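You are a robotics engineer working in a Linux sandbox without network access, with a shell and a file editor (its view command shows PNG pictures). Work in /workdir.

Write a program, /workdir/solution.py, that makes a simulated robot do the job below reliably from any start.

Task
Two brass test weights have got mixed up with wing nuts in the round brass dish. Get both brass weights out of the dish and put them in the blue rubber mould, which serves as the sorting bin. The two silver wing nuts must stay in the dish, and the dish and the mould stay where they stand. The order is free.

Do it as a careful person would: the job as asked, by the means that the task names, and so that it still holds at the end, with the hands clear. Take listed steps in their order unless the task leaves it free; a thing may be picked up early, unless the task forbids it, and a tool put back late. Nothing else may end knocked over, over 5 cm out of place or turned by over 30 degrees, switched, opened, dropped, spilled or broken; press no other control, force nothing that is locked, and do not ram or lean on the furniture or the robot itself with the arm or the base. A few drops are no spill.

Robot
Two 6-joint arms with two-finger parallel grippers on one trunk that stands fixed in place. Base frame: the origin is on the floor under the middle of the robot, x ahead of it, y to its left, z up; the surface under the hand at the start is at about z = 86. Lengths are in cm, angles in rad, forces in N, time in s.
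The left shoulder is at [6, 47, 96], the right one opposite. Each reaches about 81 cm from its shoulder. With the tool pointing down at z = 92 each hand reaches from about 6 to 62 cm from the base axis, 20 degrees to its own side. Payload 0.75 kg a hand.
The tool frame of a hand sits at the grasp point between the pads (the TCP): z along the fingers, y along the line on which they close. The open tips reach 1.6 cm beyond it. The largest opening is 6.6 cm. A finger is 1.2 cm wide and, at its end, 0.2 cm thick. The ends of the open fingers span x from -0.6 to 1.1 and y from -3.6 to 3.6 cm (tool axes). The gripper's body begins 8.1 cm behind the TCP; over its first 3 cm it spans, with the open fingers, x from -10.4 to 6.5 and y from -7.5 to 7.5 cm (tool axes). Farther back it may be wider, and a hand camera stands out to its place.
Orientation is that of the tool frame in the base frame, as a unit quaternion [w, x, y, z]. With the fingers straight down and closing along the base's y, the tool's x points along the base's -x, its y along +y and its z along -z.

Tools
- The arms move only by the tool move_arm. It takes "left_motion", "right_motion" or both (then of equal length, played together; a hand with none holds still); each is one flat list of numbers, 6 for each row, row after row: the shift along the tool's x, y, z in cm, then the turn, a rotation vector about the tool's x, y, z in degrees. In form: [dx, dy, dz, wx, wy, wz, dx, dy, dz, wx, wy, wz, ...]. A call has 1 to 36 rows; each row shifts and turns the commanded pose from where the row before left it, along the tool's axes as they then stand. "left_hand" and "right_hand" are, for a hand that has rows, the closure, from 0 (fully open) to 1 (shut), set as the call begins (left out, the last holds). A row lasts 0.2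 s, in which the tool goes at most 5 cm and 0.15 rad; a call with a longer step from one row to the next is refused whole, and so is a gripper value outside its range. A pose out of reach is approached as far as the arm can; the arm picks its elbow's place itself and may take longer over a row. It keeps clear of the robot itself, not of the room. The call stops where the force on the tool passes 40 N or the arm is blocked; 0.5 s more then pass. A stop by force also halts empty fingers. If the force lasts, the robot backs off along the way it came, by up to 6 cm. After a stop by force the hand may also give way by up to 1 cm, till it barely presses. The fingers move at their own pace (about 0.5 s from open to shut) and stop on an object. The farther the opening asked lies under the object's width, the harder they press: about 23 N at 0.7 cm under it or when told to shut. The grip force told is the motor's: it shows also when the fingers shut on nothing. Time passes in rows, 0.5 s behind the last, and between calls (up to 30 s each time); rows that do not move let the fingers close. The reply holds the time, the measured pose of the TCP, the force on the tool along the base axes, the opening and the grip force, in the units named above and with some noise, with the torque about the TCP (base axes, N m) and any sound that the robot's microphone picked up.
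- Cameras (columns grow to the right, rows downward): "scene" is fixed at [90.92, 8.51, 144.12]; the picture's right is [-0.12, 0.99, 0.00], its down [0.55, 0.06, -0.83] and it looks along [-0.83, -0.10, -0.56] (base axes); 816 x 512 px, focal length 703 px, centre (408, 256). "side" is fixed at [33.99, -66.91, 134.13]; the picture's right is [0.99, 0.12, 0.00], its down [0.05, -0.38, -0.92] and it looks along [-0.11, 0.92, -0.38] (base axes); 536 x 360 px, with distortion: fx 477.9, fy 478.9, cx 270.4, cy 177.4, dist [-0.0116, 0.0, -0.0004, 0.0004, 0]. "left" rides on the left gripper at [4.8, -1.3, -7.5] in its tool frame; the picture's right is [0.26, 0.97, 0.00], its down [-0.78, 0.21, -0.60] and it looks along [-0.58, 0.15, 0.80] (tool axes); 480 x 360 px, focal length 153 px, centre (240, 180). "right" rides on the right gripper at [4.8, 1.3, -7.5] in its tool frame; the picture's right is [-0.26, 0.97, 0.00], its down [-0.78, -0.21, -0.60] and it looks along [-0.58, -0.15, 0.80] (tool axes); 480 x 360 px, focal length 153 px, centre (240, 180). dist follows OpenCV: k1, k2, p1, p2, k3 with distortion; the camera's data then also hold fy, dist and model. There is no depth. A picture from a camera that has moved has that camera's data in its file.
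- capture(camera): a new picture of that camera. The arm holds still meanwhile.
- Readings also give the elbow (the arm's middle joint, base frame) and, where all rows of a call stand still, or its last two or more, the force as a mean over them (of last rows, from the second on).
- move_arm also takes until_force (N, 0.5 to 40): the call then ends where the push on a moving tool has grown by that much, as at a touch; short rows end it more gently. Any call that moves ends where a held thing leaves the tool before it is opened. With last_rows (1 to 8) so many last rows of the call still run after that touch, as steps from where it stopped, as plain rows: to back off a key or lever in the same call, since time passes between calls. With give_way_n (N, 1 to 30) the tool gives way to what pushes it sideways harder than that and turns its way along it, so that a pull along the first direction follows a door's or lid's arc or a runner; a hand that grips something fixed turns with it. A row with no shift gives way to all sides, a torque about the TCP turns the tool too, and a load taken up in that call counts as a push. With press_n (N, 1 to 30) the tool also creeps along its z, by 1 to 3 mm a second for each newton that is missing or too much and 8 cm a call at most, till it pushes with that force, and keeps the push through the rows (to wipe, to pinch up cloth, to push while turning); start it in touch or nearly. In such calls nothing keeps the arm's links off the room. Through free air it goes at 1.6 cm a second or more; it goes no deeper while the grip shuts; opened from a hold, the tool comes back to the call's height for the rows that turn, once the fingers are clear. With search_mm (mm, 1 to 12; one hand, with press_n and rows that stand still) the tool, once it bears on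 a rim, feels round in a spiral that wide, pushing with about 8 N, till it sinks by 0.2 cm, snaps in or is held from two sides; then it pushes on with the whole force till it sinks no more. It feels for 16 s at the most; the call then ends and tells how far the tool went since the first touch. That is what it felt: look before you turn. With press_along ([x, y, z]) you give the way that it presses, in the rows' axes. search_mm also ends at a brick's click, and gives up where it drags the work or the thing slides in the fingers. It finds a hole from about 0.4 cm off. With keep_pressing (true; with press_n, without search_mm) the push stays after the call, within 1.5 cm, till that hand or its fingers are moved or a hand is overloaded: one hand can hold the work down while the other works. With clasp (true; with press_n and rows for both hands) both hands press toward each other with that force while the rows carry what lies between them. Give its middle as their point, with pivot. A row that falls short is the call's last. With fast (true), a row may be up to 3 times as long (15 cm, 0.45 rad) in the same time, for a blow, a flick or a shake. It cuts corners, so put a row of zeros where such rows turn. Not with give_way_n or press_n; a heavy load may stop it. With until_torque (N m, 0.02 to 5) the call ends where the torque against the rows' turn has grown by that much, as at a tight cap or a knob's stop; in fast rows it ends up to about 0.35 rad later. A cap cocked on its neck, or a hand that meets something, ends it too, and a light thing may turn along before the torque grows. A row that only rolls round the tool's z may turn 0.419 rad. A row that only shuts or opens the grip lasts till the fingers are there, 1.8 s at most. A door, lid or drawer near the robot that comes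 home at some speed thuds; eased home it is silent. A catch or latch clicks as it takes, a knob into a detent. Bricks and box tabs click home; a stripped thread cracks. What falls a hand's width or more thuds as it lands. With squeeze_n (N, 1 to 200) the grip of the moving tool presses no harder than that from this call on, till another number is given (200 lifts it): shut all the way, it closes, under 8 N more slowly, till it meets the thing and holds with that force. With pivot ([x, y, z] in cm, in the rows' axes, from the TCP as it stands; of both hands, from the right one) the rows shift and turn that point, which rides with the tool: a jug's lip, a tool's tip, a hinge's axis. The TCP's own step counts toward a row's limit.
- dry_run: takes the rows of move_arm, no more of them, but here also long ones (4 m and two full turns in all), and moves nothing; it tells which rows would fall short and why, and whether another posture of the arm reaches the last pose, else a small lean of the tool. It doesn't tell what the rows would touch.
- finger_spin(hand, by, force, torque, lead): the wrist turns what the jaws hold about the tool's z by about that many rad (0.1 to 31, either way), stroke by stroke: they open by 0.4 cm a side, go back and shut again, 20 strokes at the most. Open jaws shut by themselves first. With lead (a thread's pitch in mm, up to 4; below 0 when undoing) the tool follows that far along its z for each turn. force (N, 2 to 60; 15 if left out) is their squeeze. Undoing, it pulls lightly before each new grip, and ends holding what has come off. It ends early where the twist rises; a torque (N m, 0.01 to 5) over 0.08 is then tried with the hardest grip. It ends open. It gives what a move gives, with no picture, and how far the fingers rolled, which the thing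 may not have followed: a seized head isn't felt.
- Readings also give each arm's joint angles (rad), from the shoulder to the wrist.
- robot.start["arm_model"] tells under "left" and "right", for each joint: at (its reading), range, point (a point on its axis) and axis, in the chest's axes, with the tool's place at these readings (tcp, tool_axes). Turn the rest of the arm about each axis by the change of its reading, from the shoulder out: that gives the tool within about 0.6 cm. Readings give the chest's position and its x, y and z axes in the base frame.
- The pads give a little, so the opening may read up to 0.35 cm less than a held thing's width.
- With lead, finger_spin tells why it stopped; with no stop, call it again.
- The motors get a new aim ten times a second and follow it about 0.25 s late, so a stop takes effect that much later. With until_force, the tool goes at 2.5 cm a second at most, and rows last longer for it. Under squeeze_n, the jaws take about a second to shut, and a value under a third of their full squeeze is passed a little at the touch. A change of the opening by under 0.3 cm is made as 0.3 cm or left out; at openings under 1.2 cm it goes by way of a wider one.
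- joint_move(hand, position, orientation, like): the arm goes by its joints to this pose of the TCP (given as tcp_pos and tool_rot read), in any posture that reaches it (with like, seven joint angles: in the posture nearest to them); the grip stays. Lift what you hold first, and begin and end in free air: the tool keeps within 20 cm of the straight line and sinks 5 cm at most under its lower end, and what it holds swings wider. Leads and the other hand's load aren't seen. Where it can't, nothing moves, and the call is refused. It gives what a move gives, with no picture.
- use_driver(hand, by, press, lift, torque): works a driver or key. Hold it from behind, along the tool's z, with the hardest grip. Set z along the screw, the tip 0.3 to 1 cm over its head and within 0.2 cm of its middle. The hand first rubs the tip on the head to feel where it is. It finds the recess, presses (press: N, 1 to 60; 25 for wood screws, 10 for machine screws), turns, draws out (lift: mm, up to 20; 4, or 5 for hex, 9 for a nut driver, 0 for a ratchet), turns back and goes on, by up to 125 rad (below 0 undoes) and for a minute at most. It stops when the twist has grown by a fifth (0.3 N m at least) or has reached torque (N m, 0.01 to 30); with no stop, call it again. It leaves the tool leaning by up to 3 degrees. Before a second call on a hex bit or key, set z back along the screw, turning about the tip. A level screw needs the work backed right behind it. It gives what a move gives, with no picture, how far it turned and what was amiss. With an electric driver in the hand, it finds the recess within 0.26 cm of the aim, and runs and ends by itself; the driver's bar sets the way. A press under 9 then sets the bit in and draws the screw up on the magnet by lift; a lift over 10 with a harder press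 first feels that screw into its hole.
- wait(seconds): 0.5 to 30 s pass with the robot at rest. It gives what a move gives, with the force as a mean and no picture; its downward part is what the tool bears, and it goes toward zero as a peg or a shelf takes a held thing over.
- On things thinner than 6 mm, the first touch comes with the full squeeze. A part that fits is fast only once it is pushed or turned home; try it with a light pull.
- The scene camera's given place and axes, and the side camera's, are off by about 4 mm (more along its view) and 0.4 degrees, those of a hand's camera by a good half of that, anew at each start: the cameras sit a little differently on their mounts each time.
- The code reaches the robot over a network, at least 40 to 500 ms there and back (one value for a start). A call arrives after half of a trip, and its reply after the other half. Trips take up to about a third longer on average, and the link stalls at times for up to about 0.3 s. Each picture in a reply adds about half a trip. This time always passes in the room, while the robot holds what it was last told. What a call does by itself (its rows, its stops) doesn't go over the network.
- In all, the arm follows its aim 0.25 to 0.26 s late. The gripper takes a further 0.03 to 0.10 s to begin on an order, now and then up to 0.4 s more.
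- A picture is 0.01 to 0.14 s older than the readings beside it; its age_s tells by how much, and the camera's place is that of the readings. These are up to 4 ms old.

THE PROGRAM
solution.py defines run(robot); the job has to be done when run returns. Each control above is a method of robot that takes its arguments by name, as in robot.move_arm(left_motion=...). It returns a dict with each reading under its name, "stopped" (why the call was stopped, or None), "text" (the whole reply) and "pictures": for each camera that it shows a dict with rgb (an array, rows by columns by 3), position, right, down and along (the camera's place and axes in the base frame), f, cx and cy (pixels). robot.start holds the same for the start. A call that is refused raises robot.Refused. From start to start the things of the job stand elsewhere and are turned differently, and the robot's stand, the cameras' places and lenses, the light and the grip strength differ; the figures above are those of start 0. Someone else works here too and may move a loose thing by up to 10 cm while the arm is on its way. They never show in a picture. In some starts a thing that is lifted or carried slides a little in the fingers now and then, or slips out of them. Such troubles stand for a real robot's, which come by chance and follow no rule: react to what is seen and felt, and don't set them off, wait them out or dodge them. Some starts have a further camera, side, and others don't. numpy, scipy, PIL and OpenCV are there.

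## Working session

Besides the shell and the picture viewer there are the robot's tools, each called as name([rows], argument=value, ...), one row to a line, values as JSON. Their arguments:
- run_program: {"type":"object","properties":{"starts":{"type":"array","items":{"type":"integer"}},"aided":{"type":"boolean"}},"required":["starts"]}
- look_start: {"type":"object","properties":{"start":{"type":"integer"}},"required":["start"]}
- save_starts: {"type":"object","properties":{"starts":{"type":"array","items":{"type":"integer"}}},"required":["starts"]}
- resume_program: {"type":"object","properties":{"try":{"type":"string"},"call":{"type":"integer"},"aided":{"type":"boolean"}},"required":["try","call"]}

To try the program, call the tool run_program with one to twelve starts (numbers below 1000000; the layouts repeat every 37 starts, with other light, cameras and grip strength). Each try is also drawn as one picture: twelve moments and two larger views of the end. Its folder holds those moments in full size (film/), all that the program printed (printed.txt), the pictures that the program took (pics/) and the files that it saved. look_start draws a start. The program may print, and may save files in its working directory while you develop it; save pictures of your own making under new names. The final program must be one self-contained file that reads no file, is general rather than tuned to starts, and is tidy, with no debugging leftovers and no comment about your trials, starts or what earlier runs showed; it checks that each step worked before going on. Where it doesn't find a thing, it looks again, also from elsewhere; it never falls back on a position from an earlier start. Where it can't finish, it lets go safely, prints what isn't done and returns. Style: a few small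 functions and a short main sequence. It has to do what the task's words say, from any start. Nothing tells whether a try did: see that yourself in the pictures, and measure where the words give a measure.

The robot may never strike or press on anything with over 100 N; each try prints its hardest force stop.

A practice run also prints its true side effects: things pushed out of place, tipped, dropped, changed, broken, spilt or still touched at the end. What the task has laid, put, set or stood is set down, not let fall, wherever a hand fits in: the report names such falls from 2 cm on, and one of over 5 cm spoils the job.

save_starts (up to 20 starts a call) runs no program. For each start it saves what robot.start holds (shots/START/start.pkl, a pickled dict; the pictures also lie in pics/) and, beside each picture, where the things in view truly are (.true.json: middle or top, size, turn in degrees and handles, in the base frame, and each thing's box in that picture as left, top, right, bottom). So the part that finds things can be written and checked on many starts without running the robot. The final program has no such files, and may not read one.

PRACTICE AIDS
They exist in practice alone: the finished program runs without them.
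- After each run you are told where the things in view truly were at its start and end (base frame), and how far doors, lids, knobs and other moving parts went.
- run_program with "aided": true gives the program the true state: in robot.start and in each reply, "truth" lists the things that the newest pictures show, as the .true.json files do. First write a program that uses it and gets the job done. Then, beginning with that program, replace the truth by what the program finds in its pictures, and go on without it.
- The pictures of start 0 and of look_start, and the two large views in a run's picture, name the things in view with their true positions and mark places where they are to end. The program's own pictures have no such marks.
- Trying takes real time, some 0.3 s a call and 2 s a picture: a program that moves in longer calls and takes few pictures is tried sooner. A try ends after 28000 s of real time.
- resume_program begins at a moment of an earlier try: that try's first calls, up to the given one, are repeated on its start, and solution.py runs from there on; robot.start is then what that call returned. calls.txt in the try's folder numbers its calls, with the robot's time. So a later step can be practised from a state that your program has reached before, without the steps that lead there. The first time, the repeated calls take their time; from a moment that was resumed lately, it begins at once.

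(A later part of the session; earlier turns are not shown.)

run_program(starts=[260,261,262,263,264,265,266,267,268,269,270,271])

```text
start 260: the program ran to its end; ended at 218 s after 121 calls; force stops 0; side effects: none; picture: runs/054_start260/film.png
truly, at the start (base frame, cm): middle test weight middle [46.0, -12.5, 88.0], turned -4.0 degrees; soap mould middle [59.2, 6.1, 88.5], turned -153.0 degrees; large test weight middle [40.7, -16.2, 88.2], turned -4.0 degrees; brass dish middle [43.3, -14.3, 88.9], turned -4.0 degrees; wing nut middle [41.0, -11.7, 87.2], turned -4.0 degrees; wing nut middle [45.6, -17.0, 87.2], turned -4.0 degrees; diesel injector middle [53.7, 23.0, 92.5], turned -4.0 degrees; workshop rag middle [47.6, -37.4, 86.1], its own corners [[39.7, -46.2, 86.1], [54.4, -46.6, 86.1], [55.2, -29.0, 86.1], [40.4, -28.5, 86.2]], 100% lying open; diesel injector middle [54.0, 27.0, 92.5], turned -4.0 degrees; diesel injector middle [54.3, 31.0, 92.5], turned -4.0 degrees; injector rack middle [54.2, 29.0, 88.0], turned -4.0 degrees; diesel injector middle [54.6, 35.0, 92.5], turned -4.0 degrees
truly, at the end (base frame, cm): middle test weight middle [62.6, 5.2, 88.1], turned 22.0 degrees; soap mould middle [59.3, 6.0, 88.5], turned -154.0 degrees; large test weight middle [57.0, 4.6, 88.3], turned -114.0 degrees; vice crank middle [30.8, -59.6, 94.3], turned to 0.0 degrees (shut 0.0, open 360.0); workshop rag middle [47.6, -37.4, 86.1], its own corners [[39.7, -46.2, 86.1], [54.4, -46.6, 86.1], [55.2, -29.0, 86.1], [40.4, -28.5, 86.2]], 100% lying open; brass dish middle [43.3, -14.3, 88.9], turned -4.0 degrees; wing nut middle [45.6, -17.0, 87.2], turned -4.0 degrees; diesel injector middle [54.3, 31.0, 92.5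], turned -4.0 degrees; diesel injector middle [54.0, 27.0, 92.5], turned -4.0 degrees; diesel injector middle [54.6, 35.0, 92.5], turned -4.0 degrees; wing nut middle [41.0, -11.7, 87.2], turned -4.0 degrees; bench vice jaw middle [42.2, -60.4, 94.3], slid to 0.0 (shut 0.0, open 5.6); diesel injector middle [53.7, 23.0, 92.5], turned -4.0 degrees; injector rack middle [54.2, 29.0, 88.0], turned -4.0 degrees; rusty pipe nipple middle [54.6, 48.8, 87.3], turned 86.0 degrees; rusty coach bolt middle [54.5, 54.5, 86.9], turned 86.0 degrees
truly, parts that move: vice crank turns from 0 (shut) to 360 (open) degrees: 0 at the start, 0 to 0 on the way, 0 at the end; bench vice jaw slides from 0 (shut) to 56 (open) mm: 0 at the start, 0 to 0 on the way, 0 at the end; blow booth door turns from 0 (shut) to 105 (open) degrees: 0 at the start, 0 to 0 on the way, 0 at the end; battery charger switch turns from 0 (shut) to 70 (open) degrees: -0 at the start, -0 to -0 on the way, -0 at the end; injector tester pump lever turns from 0 (shut) to 40 (open) degrees: -0 at the start, -0 to -0 on the way, -0 at the end; pressure pipe union turns from 0 (shut) to 85 (open) degrees: 85 at the start, 85 to 85 on the way, 85 at the end; gauge valve turns from 0 (shut) to 90 (open) degrees: 0 at the start, 0 to 0 on the way, 0 at the end
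Looking again: the wing nut is no longer where it was.
The large weight is in the mould.
The small weight is in the mould.

start 261: the program ran to its end; ended at 155 s after 94 calls; force stops 0; side effects: none; picture: runs/054_start261/film.png
truly, at the start (base frame, cm): middle test weight middle [57.1, -6.6, 88.0], turned 3.0 degrees; soap mould middle [43.8, 5.6, 88.5], turned 30.0 degrees; large test weight middle [52.3, -10.8, 88.2], turned 3.0 degrees; diesel injector middle [43.4, 28.8, 92.5], turned 3.0 degrees; diesel injector middle [43.2, 32.8, 92.5], turned 3.0 degrees; workshop rag middle [44.4, -31.9, 86.1], its own corners [[37.6, -41.6, 86.1], [52.3, -40.2, 86.1], [51.0, -22.6, 86.1], [36.3, -23.9, 86.2]], 100% lying open; wing nut middle [52.0, -6.3, 87.2], turned 3.0 degrees; brass dish middle [54.7, -8.7, 88.9], turned 3.0 degrees; diesel injector middle [43.0, 36.8, 92.5], turned 3.0 degrees; injector rack middle [43.1, 34.8, 88.0], turned 3.0 degrees; wing nut middle [57.3, -11.1, 87.2], turned 3.0 degrees; diesel injector middle [42.8, 40.8, 92.5], turned 3.0 degrees; blow booth door middle [65.5, -33.4, 97.7], turned to 0.0 degrees (shut 0.0, open 105.0); vice crank middle [30.4, -55.9, 94.3], turned to 0.0 degrees (shut 0.0, open 360.0); bench vice jaw middle [41.8, -55.4, 94.3], slid to 0.0 (shut 0.0, open 5.6)
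truly, at the end (base frame, cm): middle test weight middle [43.7, 7.1, 88.1], turned 54.0 degrees; soap mould middle [43.8, 5.6, 88.5], turned 30.0 degrees; large test weight middle [40.8, 3.8, 88.3], turned 6.0 degrees; diesel injector middle [43.2, 32.8, 92.5], turned 3.0 degrees; diesel injector middle [43.0, 36.8, 92.5], turned 3.0 degrees; diesel injector middle [43.4, 28.8, 92.5], turned 3.0 degrees; diesel injector middle [42.8, 40.8, 92.5], turned 3.0 degrees; vice crank middle [30.4, -55.9, 94.3], turned to 0.0 degrees (shut 0.0, open 360.0); injector rack middle [43.1, 34.8, 88.0], turned 3.0 degrees; workshop rag middle [44.4, -31.9, 86.1], its own corners [[37.6, -41.6, 86.1], [52.3, -40.2, 86.1], [51.0, -22.6, 86.1], [36.3, -23.9, 86.2]], 100% lying open; bench vice jaw middle [41.8, -55.4, 94.3], slid to 0.0 (shut 0.0, open 5.6); rusty pipe nipple middle [41.2, 54.5, 87.3], turned 93.0 degrees; rusty coach bolt middle [40.3, 60.2, 86.9], turned 93.0 degrees; blow booth door middle [65.5, -33.4, 97.7], turned to 0.0 degrees (shut 0.0, open 105.0); rusty hinge strap middle [40.6, 66.7, 86.4], turned 93.0 degrees; wing nut middle [52.0, -6.3, 87.2], turned 3.0 degrees
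truly, parts that move: blow booth door turns from 0 (shut) to 105 (open) degrees: 0 at the start, 0 to 0 on the way, 0 at the end; vice crank turns from 0 (shut) to 360 (open) degrees: 0 at the start, 0 to 0 on the way, 0 at the end; bench vice jaw slides from 0 (shut) to 56 (open) mm: 0 at the start, 0 to 0 on the way, 0 at the end; battery charger switch turns from 0 (shut) to 70 (open) degrees: -0 at the start, -0 to -0 on the way, -0 at the end; injector tester pump lever turns from 0 (shut) to 40 (open) degrees: -0 at the start, -0 to -0 on the way, -0 at the end
Looking again: the weight slipped out.
The large weight is in the mould.
The small weight is in the mould.

start 262: the program ran to its end; ended at 164 s after 94 calls; force stops 0; side effects: none; picture: runs/054_start262/film.png
truly, at the start (base frame, cm): middle test weight middle [50.8, -12.6, 88.0], turned 7.0 degrees; soap mould middle [32.4, 8.5, 88.5], turned -70.0 degrees; large test weight middle [46.3, -17.2, 88.2], turned 7.0 degrees; diesel injector middle [40.5, 22.4, 92.5], turned 7.0 degrees; wing nut middle [45.8, -12.7, 87.2], turned 7.0 degrees; brass dish middle [48.6, -14.9, 88.9], turned 7.0 degrees; diesel injector middle [40.0, 26.4, 92.5], turned 7.0 degrees; wing nut middle [51.4, -17.1, 87.2], turned 7.0 degrees; diesel injector middle [39.6, 30.4, 92.5], turned 7.0 degrees; injector rack middle [39.8, 28.4, 88.0], turned 7.0 degrees; workshop rag middle [45.6, -38.0, 86.1], its own corners [[39.5, -48.1, 86.1], [54.1, -45.8, 86.1], [51.5, -28.4, 86.1], [36.9, -30.7, 86.2]], 100% lying open; diesel injector middle [39.1, 34.4, 92.5], turned 7.0 degrees; injector tester pump lever middle [66.8, 23.4, 109.9], turned to -0.0 degrees (shut 0.0, open 40.0);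 blow booth door middle [66.7, -38.1, 97.7], turned to 0.0 degrees (shut 0.0, open 105.0); battery charger switch middle [69.6, -12.5, 90.5], turned to -0.0 degrees (shut 0.0, open 70.0)
truly, at the end (base frame, cm): middle test weight middle [34.5, 7.4, 88.1], turned -11.0 degrees; soap mould middle [32.4, 8.5, 88.5], turned -70.0 degrees; large test weight middle [32.1, 10.8, 87.8], turned 13.0 degrees; diesel injector middle [39.1, 34.4, 92.5], turned 7.0 degrees; diesel injector middle [39.6, 30.4, 92.5], turned 7.0 degrees; diesel injector middle [40.0, 26.4, 92.5], turned 7.0 degrees; diesel injector middle [40.5, 22.4, 92.5], turned 7.0 degrees; injector rack middle [39.8, 28.4, 88.0], turned 7.0 degrees; rusty pipe nipple middle [36.5, 48.0, 87.3], turned 97.0 degrees; rusty coach bolt middle [35.3, 53.6, 86.9], turned 97.0 degrees; workshop rag middle [45.6, -38.0, 86.1], its own corners [[39.5, -48.1, 86.1], [54.1, -45.8, 86.1], [51.5, -28.4, 86.1], [36.9, -30.7, 86.2]], 100% lying open; vice crank middle [33.3, -62.9, 94.3], turned to 0.0 degrees (shut 0.0, open 360.0); rusty hinge strap middle [35.1, 60.1, 86.4], turned 97.0 degrees; brass dish middle [48.5, -14.9, 88.9], turned 7.0 degrees; wing nut middle [45.9, -12.2, 87.2], turned 5.0 degrees; bench vice jaw middle [44.5, -61.6, 94.3], slid to 0.0 (shut 0.0, open 5.6)
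truly, parts that move: injector tester pump lever turns from 0 (shut) to 40 (open) degrees: -0 at the start, -0 to -0 on the way, -0 at the end; blow booth door turns from 0 (shut) to 105 (open) degrees: 0 at the start, 0 to 0 on the way, 0 at the end; battery charger switch turns from 0 (shut) to 70 (open) degrees: -0 at the start, -0 to -0 on the way, -0 at the end; vice crank turns from 0 (shut) to 360 (open) degrees: 0 at the start, 0 to 0 on the way, 0 at the end; bench vice jaw slides from 0 (shut) to 56 (open) mm: 0 at the start, 0 to 0 on the way, 0 at the end; wire wheel switch turns from 0 (shut) to 70 (open) degrees: 0 at the start, 0 to 0 on the way, 0 at the end
Looking again: the weight slipped out.
The large weight is in the mould.
The small weight is in the mould.

start 263: the program ran to its end; ended at 408 s after 237 calls; force stops 0; side effects: none; picture: runs/054_start263/film.png
truly, at the start (base frame, cm): middle test weight middle [54.6, -3.1, 88.0], turned 3.0 degrees; soap mould middle [47.6, 14.3, 88.5], turned 16.0 degrees; large test weight middle [49.8, -7.3, 88.2], turned 3.0 degrees; diesel injector middle [45.8, 32.6, 92.5], turned 3.0 degrees; diesel injector middle [45.6, 36.6, 92.5], turned 3.0 degrees; wing nut middle [49.6, -2.8, 87.2], turned 3.0 degrees; diesel injector middle [45.5, 40.6, 92.5], turned 3.0 degrees; brass dish middle [52.2, -5.2, 88.9], turned 3.0 degrees; injector rack middle [45.5, 38.6, 88.0], turned 3.0 degrees; wing nut middle [54.8, -7.6, 87.2], turned 3.0 degrees; diesel injector middle [45.3, 44.6, 92.5], turned 3.0 degrees; workshop rag middle [46.7, -28.1, 86.1], its own corners [[39.9, -37.8, 86.1], [54.6, -36.5, 86.1], [53.2, -18.9, 86.1], [38.5, -20.1, 86.2]], 100% lying open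; injector tester pump lever middle [72.1, 31.7, 109.9], turned to -0.0 degrees (shut 0.0, open 40.0)
truly, at the end (base frame, cm): middle test weight middle [45.5, 13.7, 87.6], turned 6.0 degrees; soap mould middle [47.6, 14.3, 88.5], turned 16.0 degrees; large test weight middle [49.0, 13.6, 88.3], turned 11.0 degrees; vice crank middle [32.6, -52.1, 94.3], turned to 0.0 degrees (shut 0.0, open 360.0); diesel injector middle [45.8, 32.6, 92.5], turned 3.0 degrees; diesel injector middle [45.6, 36.6, 92.5], turned 3.0 degrees; diesel injector middle [45.5, 40.6, 92.5], turned 3.0 degrees; diesel injector middle [45.3, 44.6, 92.5], turned 3.0 degrees; bench vice jaw middle [44.0, -51.6, 94.3], slid to 0.0 (shut 0.0, open 5.6); injector rack middle [45.5, 38.6, 88.0], turned 3.0 degrees; workshop rag middle [46.7, -28.1, 86.1], its own corners [[39.9, -37.8, 86.1], [54.6, -36.5, 86.1], [53.2, -18.9, 86.1], [38.5, -20.1, 86.2]], 100% lying open; rusty pipe nipple middle [43.7, 58.3, 87.3], turned 93.0 degrees; rusty coach bolt middle [42.9, 64.0, 86.9], turned 93.0 degrees; brass dish middle [52.2, -5.2, 88.9], turned 3.0 degrees; wing nut middle [49.6, -2.8, 87.2], turned 3.0 degrees; blow booth door middle [67.7, -29.7, 97.7], turned to 0.0 degrees (shut 0.0, open 105.0)
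truly, parts that move: injector tester pump lever turns from 0 (shut) to 40 (open) degrees: -0 at the start, -0 to -0 on the way, -0 at the end; vice crank turns from 0 (shut) to 360 (open) degrees: 0 at the start, 0 to 0 on the way, 0 at the end; bench vice jaw slides from 0 (shut) to 56 (open) mm: 0 at the start, 0 to 0 on the way, 0 at the end; battery charger switch turns from 0 (shut) to 70 (open) degrees: -0 at the start, -0 to -0 on the way, -0 at the end; blow booth door turns from 0 (shut) to 105 (open) degrees: 0 at the start, 0 to 0 on the way, 0 at the end
Looking again: the large weight is no longer where it was.
Looking again: the weight slipped out.
Looking again: the small weight is no longer where it was.
Looking again: the weight slipped out.
Looking again: the weight slipped out.
The large weight is in the mould.
The small weight is in the mould.

start 264: the program ran to its end; ended at 145 s after 80 calls; force stops 0; side effects: none; picture: runs/054_start264/film.png
truly, at the start (base frame, cm): middle test weight middle [46.9, -7.1, 88.0], turned -6.0 degrees; soap mould middle [54.2, 3.6, 88.5], turned 163.0 degrees; large test weight middle [41.6, -10.6, 88.2], turned -6.0 degrees; brass dish middle [44.2, -8.8, 88.9], turned -6.0 degrees; wing nut middle [42.0, -6.1, 87.2], turned -6.0 degrees; wing nut middle [46.5, -11.6, 87.2], turned -6.0 degrees; diesel injector middle [48.5, 22.8, 92.5], turned -6.0 degrees; workshop rag middle [40.6, -37.4, 86.1], its own corners [[32.4, -45.9, 86.1], [47.1, -46.8, 86.1], [48.4, -29.2, 86.1], [33.6, -28.3, 86.2]], 100% lying open; diesel injector middle [48.9, 26.8, 92.5], turned -6.0 degrees; diesel injector middle [49.3, 30.8, 92.5], turned -6.0 degrees; injector rack middle [49.1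, 28.8, 88.0], turned -6.0 degrees; diesel injector middle [49.7, 34.7, 92.5], turned -6.0 degrees; blow booth door middle [61.1, -42.0, 97.7], turned to 0.0 degrees (shut 0.0, open 105.0); battery charger switch middle [69.4, -17.5, 90.5], turned to -0.0 degrees (shut 0.0, open 70.0)
truly, at the end (base frame, cm): middle test weight middle [53.3, 5.5, 88.1], turned 37.0 degrees; soap mould middle [54.2, 3.6, 88.5], turned 163.0 degrees; large test weight middle [56.5, 2.5, 88.3], turned 38.0 degrees; workshop rag middle [40.6, -37.4, 86.1], its own corners [[32.4, -45.9, 86.1], [47.1, -46.8, 86.1], [48.4, -29.2, 86.1], [33.6, -28.3, 86.2]], 100% lying open; vice crank middle [23.1, -59.1, 94.3], turned to 0.0 degrees (shut 0.0, open 360.0); diesel injector middle [49.3, 30.8, 92.5], turned -6.0 degrees; diesel injector middle [48.9, 26.8, 92.5], turned -6.0 degrees; diesel injector middle [49.7, 34.7, 92.5], turned -6.0 degrees; diesel injector middle [48.5, 22.8, 92.5], turned -6.0 degrees; bench vice jaw middle [34.5, -60.2, 94.3], slid to 0.0 (shut 0.0, open 5.6); injector rack middle [49.1, 28.8, 88.0], turned -6.0 degrees; rusty pipe nipple middle [50.1, 48.6, 87.3], turned 84.0 degrees; wing nut middle [46.5, -11.6, 87.2], turned -6.0 degrees; brass dish middle [44.2, -8.8, 88.9], turned -6.0 degrees; wing nut middle [42.0, -6.1, 87.2], turned -6.0 degrees; blow booth door middle [61.1, -42.0, 97.7], turned to 0.0 degrees (shut 0.0, open 105.0)
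truly, parts that move: blow booth door turns from 0 (shut) to 105 (open) degrees: 0 at the start, 0 to 0 on the way, 0 at the end; battery charger switch turns from 0 (shut) to 70 (open) degrees: -0 at the start, -0 to -0 on the way, -0 at the end; vice crank turns from 0 (shut) to 360 (open) degrees: 0 at the start, 0 to 0 on the way, 0 at the end; bench vice jaw slides from 0 (shut) to 56 (open) mm: 0 at the start, 0 to 0 on the way, 0 at the end; injector tester pump lever turns from 0 (shut) to 40 (open) degrees: -0 at the start, -0 to -0 on the way, -0 at the end; pressure pipe union turns from 0 (shut) to 85 (open) degrees: 85 at the start, 85 to 85 on the way, 85 at the end; gauge valve turns from 0 (shut) to 90 (open) degrees: 0 at the start, 0 to 0 on the way, 0 at the end
The large weight is in the mould.
The small weight is in the mould.

start 265: the program ran to its end; ended at 97 s after 73 calls; force stops 0; side effects: none; picture: runs/054_start265/film.png
truly, at the start (base frame, cm): middle test weight middle [48.9, -13.0, 88.0], turned -4.0 degrees; soap mould middle [49.3, -0.2, 88.5], turned 0.0 degrees; large test weight middle [43.7, -16.7, 88.2], turned -4.0 degrees; wing nut middle [44.0, -12.2, 87.2], turned -4.0 degrees; brass dish middle [46.3, -14.9, 88.9], turned -4.0 degrees; wing nut middle [48.6, -17.5, 87.2], turned -4.0 degrees; diesel injector middle [53.5, 22.7, 92.5], turned -4.0 degrees; workshop rag middle [47.2, -37.6, 86.1], its own corners [[39.3, -46.4, 86.1], [54.1, -46.9, 86.1], [54.8, -29.2, 86.1], [40.1, -28.8, 86.2]], 100% lying open; diesel injector middle [53.7, 26.7, 92.5], turned -4.0 degrees; diesel injector middle [54.0, 30.7, 92.5], turned -4.0 degrees; injector rack middle [53.9, 28.7, 88.0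], turned -4.0 degrees; diesel injector middle [54.3, 34.7, 92.5], turned -4.0 degrees; vice crank middle [30.5, -59.8, 94.3], turned to 0.0 degrees (shut 0.0, open 360.0)
truly, at the end (base frame, cm): middle test weight middle [52.4, 1.4, 88.1], turned 30.0 degrees; soap mould middle [49.3, -0.2, 88.5], turned 0.0 degrees; large test weight middle [46.8, -0.3, 88.3], turned 16.0 degrees; vice crank middle [30.5, -59.8, 94.3], turned to 0.0 degrees (shut 0.0, open 360.0); workshop rag middle [47.2, -37.6, 86.1], its own corners [[39.3, -46.4, 86.1], [54.1, -46.9, 86.1], [54.8, -29.2, 86.1], [40.1, -28.8, 86.2]], 100% lying open; diesel injector middle [54.0, 30.7, 92.5], turned -4.0 degrees; diesel injector middle [54.3, 34.7, 92.5], turned -4.0 degrees; diesel injector middle [53.7, 26.7, 92.5], turned -4.0 degrees; brass dish middle [46.3, -14.9, 88.9], turned -4.0 degrees; diesel injector middle [53.5, 22.7, 92.5], turned -4.0 degrees; wing nut middle [44.0, -12.2, 87.2], turned -4.0 degrees; wing nut middle [48.6, -17.5, 87.2], turned -4.0 degrees; bench vice jaw middle [41.8, -60.6, 94.3], slid to 0.0 (shut 0.0, open 5.6); injector rack middle [53.9, 28.7, 88.0], turned -4.0 degrees; rusty pipe nipple middle [54.3, 48.5, 87.3], turned 86.0 degrees; rusty coach bolt middle [54.2, 54.3, 86.9], turned 86.0 degrees
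truly, parts that move: vice crank turns from 0 (shut) to 360 (open) degrees: 0 at the start, 0 to 0 on the way, 0 at the end; bench vice jaw slides from 0 (shut) to 56 (open) mm: 0 at the start, 0 to 0 on the way, 0 at the end; battery charger switch turns from 0 (shut) to 70 (open) degrees: -0 at the start, -0 to -0 on the way, -0 at the end; blow booth door turns from 0 (shut) to 105 (open) degrees: 0 at the start, 0 to 0 on the way, 0 at the end; injector tester pump lever turns from 0 (shut) to 40 (open) degrees: -0 at the start, -0 to -0 on the way, -0 at the end; pressure pipe union turns from 0 (shut) to 85 (open) degrees: 85 at the start, 85 to 85 on the way, 85 at the end
The large weight is in the mould.
The small weight is in the mould.

start 266: the program ran to its end; ended at 183 s after 91 calls; force stops 0; side effects: none; picture: runs/054_start266/film.png
truly, at the start (base frame, cm): middle test weight middle [66.1, -18.5, 88.0], turned -2.0 degrees; soap mould middle [62.3, -0.3, 88.5], turned -169.0 degrees; large test weight middle [61.0, -22.3, 88.2], turned -2.0 degrees; diesel injector middle [49.1, 18.2, 92.5], turned -2.0 degrees; diesel injector middle [49.2, 22.2, 92.5], turned -2.0 degrees; diesel injector middle [49.4, 26.2, 92.5], turned -2.0 degrees; injector rack middle [49.3, 24.2, 88.0], turned -2.0 degrees; workshop rag middle [44.7, -42.3, 86.1], its own corners [[37.1, -51.3, 86.1], [51.8, -51.3, 86.1], [52.0, -33.7, 86.1], [37.3, -33.7, 86.2]], 100% lying open; diesel injector middle [49.6, 30.2, 92.5], turned -2.0 degrees; wing nut middle [61.2, -17.8, 87.2], turned -2.0 degrees; brass dish middle [63.5, -20.4, 88.9], turned -2.0 degrees; wing nut middle [65.9, -23.0, 87.2], turned -2.0 degrees
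truly, at the end (base frame, cm): middle test weight middle [62.8, 1.3, 88.1], turned 13.0 degrees; soap mould middle [62.3, -0.3, 88.5], turned -169.0 degrees; large test weight middle [59.6, -1.0, 88.3], turned -3.0 degrees; diesel injector middle [49.6, 30.2, 92.5], turned -2.0 degrees; diesel injector middle [49.4, 26.2, 92.5], turned -2.0 degrees; diesel injector middle [49.2, 22.2, 92.5], turned -2.0 degrees; workshop rag middle [44.7, -42.3, 86.1], its own corners [[37.1, -51.3, 86.1], [51.8, -51.3, 86.1], [52.0, -33.7, 86.1], [37.3, -33.7, 86.2]], 100% lying open; diesel injector middle [49.1, 18.2, 92.5], turned -2.0 degrees; injector rack middle [49.3, 24.2, 88.0], turned -2.0 degrees; rusty pipe nipple middle [49.2, 44.0, 87.3], turned 88.0 degrees; vice crank middle [28.6, -65.0, 94.3], turned to 0.0 degrees (shut 0.0, open 360.0); rusty coach bolt middle [48.9, 49.8, 86.9], turned 88.0 degrees; bench vice jaw middle [40.0, -65.5, 94.3], slid to 0.0 (shut 0.0, open 5.6); rusty hinge strap middle [49.7, 56.2, 86.4], turned 88.0 degrees; blow booth door middle [65.5, -45.7, 97.7], turned to 0.0 degrees (shut 0.0, open 105.0)
truly, parts that move: vice crank turns from 0 (shut) to 360 (open) degrees: 0 at the start, 0 to 0 on the way, 0 at the end; bench vice jaw slides from 0 (shut) to 56 (open) mm: 0 at the start, 0 to 0 on the way, 0 at the end; blow booth door turns from 0 (shut) to 105 (open) degrees: 0 at the start, 0 to 0 on the way, 0 at the end; battery charger switch turns from 0 (shut) to 70 (open) degrees: -0 at the start, -0 to -0 on the way, -0 at the end; injector tester pump lever turns from 0 (shut) to 40 (open) degrees: -0 at the start, -0 to -0 on the way, -0 at the end; pressure pipe union turns from 0 (shut) to 85 (open) degrees: 85 at the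 start, 85 to 85 on the way, 85 at the end; gauge valve turns from 0 (shut) to 90 (open) degrees: 0 at the start, 0 to 0 on the way, 0 at the end
Looking again: the small weight is no longer where it was.
The large weight is in the mould.
The small weight is in the mould.

start 267: the program ran to its end; ended at 101 s after 70 calls; force stops 0; side effects: none; picture: runs/054_start267/film.png
truly, at the start (base frame, cm): middle test weight middle [38.1, -10.0, 88.0], turned 6.0 degrees; soap mould middle [31.3, 9.9, 88.5], turned 64.0 degrees; large test weight middle [33.6, -14.5, 88.2], turned 6.0 degrees; brass dish middle [35.8, -12.3, 88.9], turned 6.0 degrees; wing nut middle [33.1, -10.0, 87.2], turned 6.0 degrees; wing nut middle [38.6, -14.5, 87.2], turned 6.0 degrees; diesel injector middle [37.6, 26.1, 92.5], turned 6.0 degrees; diesel injector middle [37.2, 30.1, 92.5], turned 6.0 degrees; diesel injector middle [36.8, 34.1, 92.5], turned 6.0 degrees; workshop rag middle [42.1, -34.4, 86.1], its own corners [[35.8, -44.4, 86.1], [50.4, -42.3, 86.1], [48.1, -24.8, 86.1], [33.5, -26.9, 86.2]], 100% lying open; injector rack middle [37.0, 32.1, 88.0], turned 6.0 degrees; diesel injector middle [36.4, 38.1, 92.5], turned 6.0 degrees; blow booth door middle [63.1, -34.7, 97.7], turned to 0.0 degrees (shut 0.0, open 105.0); injector tester pump lever middle [63.9, 26.8, 109.9], turned to -0.0 degrees (shut 0.0, open 40.0); battery charger switch middle [66.3, -9.1, 90.5], turned to -0.0 degrees (shut 0.0, open 70.0); bench vice jaw middle [40.7, -58.0, 94.3], slid to 0.0 (shut 0.0, open 5.6)
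truly, at the end (base frame, cm): middle test weight middle [30.3, 9.6, 88.1], turned 84.0 degrees; soap mould middle [31.3, 9.9, 88.5], turned 64.0 degrees; large test weight middle [29.6, 6.5, 88.3], turned 23.0 degrees; diesel injector middle [36.8, 34.1, 92.5], turned 6.0 degrees; diesel injector middle [36.4, 38.1, 92.5], turned 6.0 degrees; diesel injector middle [37.2, 30.1, 92.5], turned 6.0 degrees; diesel injector middle [37.6, 26.1, 92.5], turned 6.0 degrees; injector rack middle [37.0, 32.1, 88.0], turned 6.0 degrees; workshop rag middle [42.1, -34.4, 86.1], its own corners [[35.8, -44.4, 86.1], [50.4, -42.3, 86.1], [48.1, -24.8, 86.1], [33.5, -26.9, 86.2]], 100% lying open; rusty pipe nipple middle [34.0, 51.7, 87.3], turned 96.0 degrees; vice crank middle [29.4, -59.2, 94.3], turned to 0.0 degrees (shut 0.0, open 360.0); brass dish middle [35.8, -12.3, 88.9], turned 6.0 degrees; wing nut middle [38.6, -14.5, 87.2], turned 6.0 degrees; bench vice jaw middle [40.7, -58.0, 94.3], slid to 0.0 (shut 0.0, open 5.6); wing nut middle [33.1, -10.0, 87.2], turned 6.0 degrees; rusty coach bolt middle [32.8, 57.3, 86.9], turned 96.0 degrees
truly, parts that move: blow booth door turns from 0 (shut) to 105 (open) degrees: 0 at the start, 0 to 0 on the way, 0 at the end; injector tester pump lever turns from 0 (shut) to 40 (open) degrees: -0 at the start, -0 to -0 on the way, -0 at the end; battery charger switch turns from 0 (shut) to 70 (open) degrees: -0 at the start, -0 to -0 on the way, -0 at the end; bench vice jaw slides from 0 (shut) to 56 (open) mm: 0 at the start, 0 to 0 on the way, 0 at the end; vice crank turns from 0 (shut) to 360 (open) degrees: 0 at the start, 0 to 0 on the way, 0 at the end; wire wheel switch turns from 0 (shut) to 70 (open) degrees: 0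 at the start, 0 to 0 on the way, 0 at the end
The large weight is in the mould.
The small weight is in the mould.

start 268: the program ran to its end; ended at 123 s after 72 calls; force stops 0; side effects: none; picture: runs/054_start268/film.png
truly, at the start (base frame, cm): middle test weight middle [43.4, -13.0, 88.0], turned -6.0 degrees; soap mould middle [54.1, -1.1, 88.5], turned -96.0 degrees; large test weight middle [38.0, -16.5, 88.2], turned -6.0 degrees; brass dish middle [40.7, -14.7, 88.9], turned -6.0 degrees; wing nut middle [38.5, -12.0, 87.2], turned -6.0 degrees; wing nut middle [42.9, -17.5, 87.2], turned -6.0 degrees; diesel injector middle [48.6, 22.6, 92.5], turned -6.0 degrees; workshop rag middle [40.5, -37.5, 86.1], its own corners [[32.4, -46.0, 86.1], [47.1, -47.0, 86.1], [48.4, -29.3, 86.1], [33.7, -28.4, 86.2]], 100% lying open; diesel injector middle [49.1, 26.6, 92.5], turned -6.0 degrees; diesel injector middle [49.5, 30.6, 92.5], turned -6.0 degrees; injector rack middle [49.3, 28.6, 88.0], turned -6.0 degrees; diesel injector middle [49.9, 34.6, 92.5], turned -6.0 degrees; blow booth door middle [61.1, -42.2, 97.7], turned to 0.0 degrees (shut 0.0, open 105.0); battery charger switch middle [69.5, -17.7, 90.5], turned to -0.0 degrees (shut 0.0, open 70.0); vice crank middle [23.1, -59.1, 94.3], turned to 0.0 degrees (shut 0.0, open 360.0)
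truly, at the end (base frame, cm): middle test weight middle [55.9, -2.3, 88.1], turned -19.0 degrees; soap mould middle [54.1, -1.1, 88.5], turned -96.0 degrees; large test weight middle [53.7, -4.5, 88.3], turned 45.0 degrees; workshop rag middle [40.5, -37.5, 86.1], its own corners [[32.4, -46.0, 86.1], [47.1, -47.0, 86.1], [48.4, -29.3, 86.1], [33.7, -28.4, 86.2]], 100% lying open; vice crank middle [23.1, -59.1, 94.3], turned to 0.0 degrees (shut 0.0, open 360.0); diesel injector middle [49.5, 30.6, 92.5], turned -6.0 degrees; diesel injector middle [49.1, 26.6, 92.5], turned -6.0 degrees; diesel injector middle [49.9, 34.6, 92.5], turned -6.0 degrees; diesel injector middle [48.6, 22.6, 92.5], turned -6.0 degrees; brass dish middle [40.7, -14.7, 88.9], turned -6.0 degrees; wing nut middle [42.9, -17.5, 87.2], turned -6.0 degrees; wing nut middle [38.5, -12.0, 87.2], turned -6.0 degrees; bench vice jaw middle [34.4, -60.3, 94.3], slid to 0.0 (shut 0.0, open 5.6); injector rack middle [49.3, 28.6, 88.0], turned -6.0 degrees; rusty pipe nipple middle [50.3, 48.4, 87.3], turned 84.0 degrees; rusty coach bolt middle [50.4, 54.1, 86.9], turned 84.0 degrees
truly, parts that move: blow booth door turns from 0 (shut) to 105 (open) degrees: 0 at the start, 0 to 0 on the way, 0 at the end; battery charger switch turns from 0 (shut) to 70 (open) degrees: -0 at the start, -0 to -0 on the way, -0 at the end; vice crank turns from 0 (shut) to 360 (open) degrees: 0 at the start, 0 to 0 on the way, 0 at the end; bench vice jaw slides from 0 (shut) to 56 (open) mm: 0 at the start, 0 to 0 on the way, 0 at the end; injector tester pump lever turns from 0 (shut) to 40 (open) degrees: -0 at the start, -0 to -0 on the way, -0 at the end; pressure pipe union turns from 0 (shut) to 85 (open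) degrees: 85 at the start, 85 to 85 on the way, 85 at the end; gauge valve turns from 0 (shut) to 90 (open) degrees: 0 at the start, 0 to 0 on the way, 0 at the end
The large weight is in the mould.
The small weight is in the mould.

start 269: the program ran to its end; ended at 205 s after 97 calls; force stops 2, the hardest at 40 N; side effects: none; picture: runs/054_start269/film.png
truly, at the start (base frame, cm): middle test weight middle [64.2, -5.1, 88.0], turned 5.0 degrees; soap mould middle [53.9, 6.6, 88.5], turned 172.0 degrees; large test weight middle [59.6, -9.5, 88.2], turned 5.0 degrees; diesel injector middle [42.2, 29.0, 92.5], turned 5.0 degrees; diesel injector middle [41.8, 33.0, 92.5], turned 5.0 degrees; workshop rag middle [46.0, -31.6, 86.1], its own corners [[39.7, -41.5, 86.1], [54.3, -39.6, 86.1], [52.1, -22.0, 86.1], [37.5, -24.0, 86.2]], 100% lying open; diesel injector middle [41.4, 37.0, 92.5], turned 5.0 degrees; injector rack middle [41.6, 35.0, 88.0], turned 5.0 degrees; diesel injector middle [41.1, 41.0, 92.5], turned 5.0 degrees; wing nut middle [59.2, -5.1, 87.2], turned 5.0 degrees; brass dish middle [61.9, -7.3, 88.9], turned 5.0 degrees; wing nut middle [64.6, -9.6, 87.2], turned 5.0 degrees
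truly, at the end (base frame, cm): middle test weight middle [55.0, 7.6, 88.1], turned 47.0 degrees; soap mould middle [53.9, 6.6, 88.5], turned 172.0 degrees; large test weight middle [51.2, 7.1, 88.3], turned 17.0 degrees; diesel injector middle [41.8, 33.0, 92.5], turned 5.0 degrees; diesel injector middle [41.4, 37.0, 92.5], turned 5.0 degrees; diesel injector middle [42.2, 29.0, 92.5], turned 5.0 degrees; diesel injector middle [41.1, 41.0, 92.5], turned 5.0 degrees; injector rack middle [41.6, 35.0, 88.0], turned 5.0 degrees; vice crank middle [33.1, -56.2, 94.3], turned to 0.0 degrees (shut 0.0, open 360.0); workshop rag middle [46.0, -31.6, 86.1], its own corners [[39.7, -41.5, 86.1], [54.3, -39.6, 86.1], [52.1, -22.0, 86.1], [37.5, -24.0, 86.2]], 100% lying open; bench vice jaw middle [44.4, -55.1, 94.3], slid to 0.0 (shut 0.0, open 5.6); rusty pipe nipple middle [38.8, 54.6, 87.3], turned 95.0 degrees; rusty coach bolt middle [37.7, 60.2, 86.9], turned 95.0 degrees; rusty hinge strap middle [37.6, 66.7, 86.4], turned 95.0 degrees; blow booth door middle [67.1, -32.1, 97.7], turned to 0.0 degrees (shut 0.0, open 105.0)
truly, parts that move: vice crank turns from 0 (shut) to 360 (open) degrees: 0 at the start, 0 to 0 on the way, 0 at the end; bench vice jaw slides from 0 (shut) to 56 (open) mm: 0 at the start, 0 to 0 on the way, 0 at the end; blow booth door turns from 0 (shut) to 105 (open) degrees: 0 at the start, 0 to 0 on the way, 0 at the end; battery charger switch turns from 0 (shut) to 70 (open) degrees: -0 at the start, -0 to -0 on the way, -0 at the end; injector tester pump lever turns from 0 (shut) to 40 (open) degrees: -0 at the start, -0 to -0 on the way, -0 at the end; pressure pipe union turns from 0 (shut) to 85 (open) degrees: 85 at the start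, 85 to 85 on the way, 85 at the end; gauge valve turns from 0 (shut) to 90 (open) degrees: 0 at the start, 0 to 0 on the way, 0 at the end
Looking again: the weight slipped out.
The large weight is in the mould.
The small weight is in the mould.

start 270: the program ran to its end; ended at 253 s after 142 calls; force stops 0; side effects: none; picture: runs/054_start270/film.png
truly, at the start (base frame, cm): middle test weight middle [42.2, -15.9, 88.0], turned -1.0 degrees; soap mould middle [50.6, 3.9, 88.5], turned 96.0 degrees; large test weight middle [37.2, -19.8, 88.2], turned -1.0 degrees; wing nut middle [42.2, -20.4, 87.2], turned -1.0 degrees; brass dish middle [39.7, -17.8, 88.9], turned -1.0 degrees; workshop rag middle [44.2, -40.5, 86.1], its own corners [[36.8, -49.8, 86.1], [51.6, -49.4, 86.1], [51.3, -31.7, 86.1], [36.5, -32.1, 86.2]], 100% lying open; wing nut middle [37.2, -15.3, 87.2], turned -1.0 degrees; diesel injector middle [46.8, 20.1, 92.5], turned -1.0 degrees; diesel injector middle [46.9, 24.1, 92.5], turned -1.0 degrees; blow booth door middle [65.1, -43.3, 97.7], turned to 0.0 degrees (shut 0.0, open 105.0); diesel injector middle [46.9, 28.1, 92.5], turned -1.0 degrees; injector rack middle [46.9, 26.1, 88.0], turned -1.0 degrees; bench vice jaw middle [40.1, -63.8, 94.3], slid to 0.0 (shut 0.0, open 5.6); vice crank middle [28.7, -63.7, 94.3], turned to 0.0 degrees (shut 0.0, open 360.0); diesel injector middle [47.0, 32.1, 92.5], turned -1.0 degrees; battery charger switch middle [71.2, -18.3, 90.5], turned to -0.0 degrees (shut 0.0, open 70.0)
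truly, at the end (base frame, cm): middle test weight middle [51.2, 1.2, 88.1], turned -14.0 degrees; soap mould middle [50.6, 3.9, 88.5], turned 96.0 degrees; large test weight middle [51.9, 5.0, 88.3], turned -34.0 degrees; diesel injector middle [47.0, 32.1, 92.5], turned -1.0 degrees; diesel injector middle [46.9, 28.1, 92.5], turned -1.0 degrees; diesel injector middle [46.9, 24.1, 92.5], turned -1.0 degrees; brass dish middle [39.7, -17.8, 88.9], turned -1.0 degrees; wing nut middle [37.2, -15.3, 87.2], turned -1.0 degrees; wing nut middle [42.2, -20.3, 87.2], turned -1.0 degrees; diesel injector middle [46.8, 20.1, 92.5], turned -1.0 degrees; workshop rag middle [44.2, -40.5, 86.1], its own corners [[36.8, -49.8, 86.1], [51.6, -49.4, 86.1], [51.3, -31.7, 86.1], [36.5, -32.1, 86.2]], 100% lying open; injector rack middle [46.9, 26.1, 88.0], turned -1.0 degrees; rusty pipe nipple middle [46.2, 45.9, 87.3], turned 89.0 degrees; vice crank middle [28.7, -63.7, 94.3], turned to 0.0 degrees (shut 0.0, open 360.0); rusty coach bolt middle [45.7, 51.6, 86.9], turned 89.0 degrees; bench vice jaw middle [40.1, -63.8, 94.3], slid to 0.0 (shut 0.0, open 5.6)
truly, parts that move: blow booth door turns from 0 (shut) to 105 (open) degrees: 0 at the start, 0 to 0 on the way, 0 at the end; bench vice jaw slides from 0 (shut) to 56 (open) mm: 0 at the start, 0 to 0 on the way, 0 at the end; vice crank turns from 0 (shut) to 360 (open) degrees: 0 at the start, 0 to 0 on the way, 0 at the end; battery charger switch turns from 0 (shut) to 70 (open) degrees: -0 at the start, -0 to -0 on the way, -0 at the end; injector tester pump lever turns from 0 (shut) to 40 (open) degrees: -0 at the start, -0 to -0 on the way, -0 at the end; pressure pipe union turns from 0 (shut) to 85 (open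) degrees: 85 at the start, 85 to 85 on the way, 85 at the end; gauge valve turns from 0 (shut) to 90 (open) degrees: 0 at the start, 0 to 0 on the way, 0 at the end
Looking again: the large weight is no longer where it was.
Looking again: the mould is no longer where it was.
The large weight is in the mould.
The small weight is in the mould.

start 271: the program ran to its end; ended at 372 s after 158 calls; force stops 0; side effects: none; picture: runs/054_start271/film.png
truly, at the start (base frame, cm): middle test weight middle [56.5, -5.4, 88.0], turned 7.0 degrees; soap mould middle [57.7, 5.5, 88.5], turned -166.0 degrees; large test weight middle [52.0, -10.0, 88.2], turned 7.0 degrees; diesel injector middle [41.2, 29.0, 92.5], turned 7.0 degrees; diesel injector middle [40.8, 33.0, 92.5], turned 7.0 degrees; wing nut middle [51.5, -5.5, 87.2], turned 7.0 degrees; brass dish middle [54.3, -7.7, 88.9], turned 7.0 degrees; diesel injector middle [40.3, 36.9, 92.5], turned 7.0 degrees; workshop rag middle [46.7, -31.5, 86.1], its own corners [[40.6, -41.6, 86.1], [55.1, -39.2, 86.1], [52.5, -21.8, 86.1], [37.9, -24.1, 86.2]], 100% lying open; injector rack middle [40.5, 34.9, 88.0], turned 7.0 degrees; wing nut middle [57.1, -9.9, 87.2], turned 7.0 degrees; diesel injector middle [39.8, 40.9, 92.5], turned 7.0 degrees
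truly, at the end (base frame, cm): middle test weight middle [59.2, 4.2, 88.1], turned 19.0 degrees; soap mould middle [57.7, 5.5, 88.5], turned -166.0 degrees; large test weight middle [55.1, 4.9, 88.3], turned -53.0 degrees; diesel injector middle [40.8, 33.0, 92.5], turned 7.0 degrees; diesel injector middle [40.3, 36.9, 92.5], turned 7.0 degrees; diesel injector middle [41.2, 29.0, 92.5], turned 7.0 degrees; diesel injector middle [39.8, 40.9, 92.5], turned 7.0 degrees; injector rack middle [40.5, 34.9, 88.0], turned 7.0 degrees; vice crank middle [34.4, -56.4, 94.3], turned to 0.0 degrees (shut 0.0, open 360.0); workshop rag middle [46.7, -31.5, 86.1], its own corners [[40.6, -41.6, 86.1], [55.1, -39.2, 86.1], [52.5, -21.8, 86.1], [37.9, -24.1, 86.2]], 100% lying open; rusty pipe nipple middle [37.2, 54.5, 87.3], turned 97.0 degrees; bench vice jaw middle [45.7, -55.1, 94.3], slid to 0.0 (shut 0.0, open 5.6); rusty coach bolt middle [35.9, 60.1, 86.9], turned 97.0 degrees; rusty hinge strap middle [35.7, 66.6, 86.4], turned 97.0 degrees; injector tester pump lever middle [67.5, 30.1, 109.9], turned to -0.0 degrees (shut 0.0, open 40.0); wing nut middle [51.6, -5.4, 87.2], turned 9.0 degrees
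truly, parts that move: injector tester pump lever turns from 0 (shut) to 40 (open) degrees: -0 at the start, -0 to -0 on the way, -0 at the end; vice crank turns from 0 (shut) to 360 (open) degrees: 0 at the start, 0 to 0 on the way, 0 at the end; bench vice jaw slides from 0 (shut) to 56 (open) mm: 0 at the start, 0 to 0 on the way, 0 at the end; battery charger switch turns from 0 (shut) to 70 (open) degrees: -0 at the start, -0 to -0 on the way, -0 at the end; blow booth door turns from 0 (shut) to 105 (open) degrees: 0 at the start, 0 to 0 on the way, 0 at the end; pressure pipe union turns from 0 (shut) to 85 (open) degrees: 85 at the start, 85 to 85 on the way, 85 at the end; gauge valve turns from 0 (shut) to 90 (open) degrees: 0 at the start, 0 to 0 on the way, 0 at the end
Looking again: the weight slipped out.
Looking again: the large weight is no longer where it was.
Looking again: the weight slipped out.
The large weight is in the mould.
The small weight is in the mould.
```

```bash
cd /workdir && python3 - <<'EOF'
import numpy as np
D={260:((59.3,6.0,-154),(62.6,5.2,88.1),(57.0,4.6,88.3)),
261:((43.8,5.6,30),(43.7,7.1,88.1),(40.8,3.8,88.3)),
262:((32.4,8.5,-70),(34.5,7.4,88.1),(32.1,10.8,87.8)),
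263:((47.6,14.3,16),(45.5,13.7,87.6),(49.0,13.6,88.3)),
264:((54.2,3.6,163),(53.3,5.5,88.1),(56.5,2.5,88.3)),
265:((49.3,-0.2,0),(52.4,1.4,88.1),(46.8,-0.3,88.3)),
266:((62.3,-0.3,-169),(62.8,1.3,88.1),(59.6,-1.0,88.3)),
267:((31.3,9.9,64),(30.3,9.6,88.1),(29.6,6.5,88.3)),
268:((54.1,-1.1,-96),(55.9,-2.3,88.1),(53.7,-4.5,88.3)),
269:((53.9,6.6,172),(55.0,7.6,88.1),(51.2,7.1,88.3)),
270:((50.6,3.9,96),(51.2,1.2,88.1),(51.9,5.0,88.3)),
271:((57.7,5.5,-166),(59.2,4.2,88.1),(55.1,4.9,88.3))}
for s,(m,*ws) in D.items():
    a=np.radians(m[2]); R=np.array([[np.cos(a),np.sin(a)],[-np.sin(a),np.cos(a)]])
    loc=[R@(np.array(w[:2])-m[:2]) for w in ws]
    print(s,[l.round(1).tolist() for l in loc],[w[2] for w in ws], all(abs(l[0])<5.1 and abs(l[1])<2.3 for l in loc))
EOF
cmp solution.py dev/final_v4.py && echo same
```

```text
260 [[-2.6, 2.2], [2.7, 0.3]] [88.1, 88.3] True
261 [[0.7, 1.3], [-3.5, -0.1]] [88.1, 88.3] True
262 [[1.8, 1.6], [-2.3, 0.5]] [88.1, 87.8] True
263 [[-2.2, 0.0], [1.2, -1.1]] [87.6, 88.3] True
264 [[1.4, -1.6], [-2.5, 0.4]] [88.1, 88.3] True
265 [[3.1, 1.6], [-2.5, -0.1]] [88.1, 88.3] True
266 [[-0.8, -1.5], [2.8, 0.2]] [88.1, 88.3] True
267 [[-0.7, 0.8], [-3.8, 0.0]] [88.1, 88.3] True
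268 [[1.0, 1.9], [3.4, -0.0]] [88.1, 88.3] True
269 [[-1.0, -1.1], [2.7, -0.1]] [88.1, 88.3] True
270 [[-2.7, -0.3], [1.0, -1.4]] [88.1, 88.3] True
271 [[-1.1, 1.6], [2.7, -0.0]] [88.1, 88.3] True
same
```

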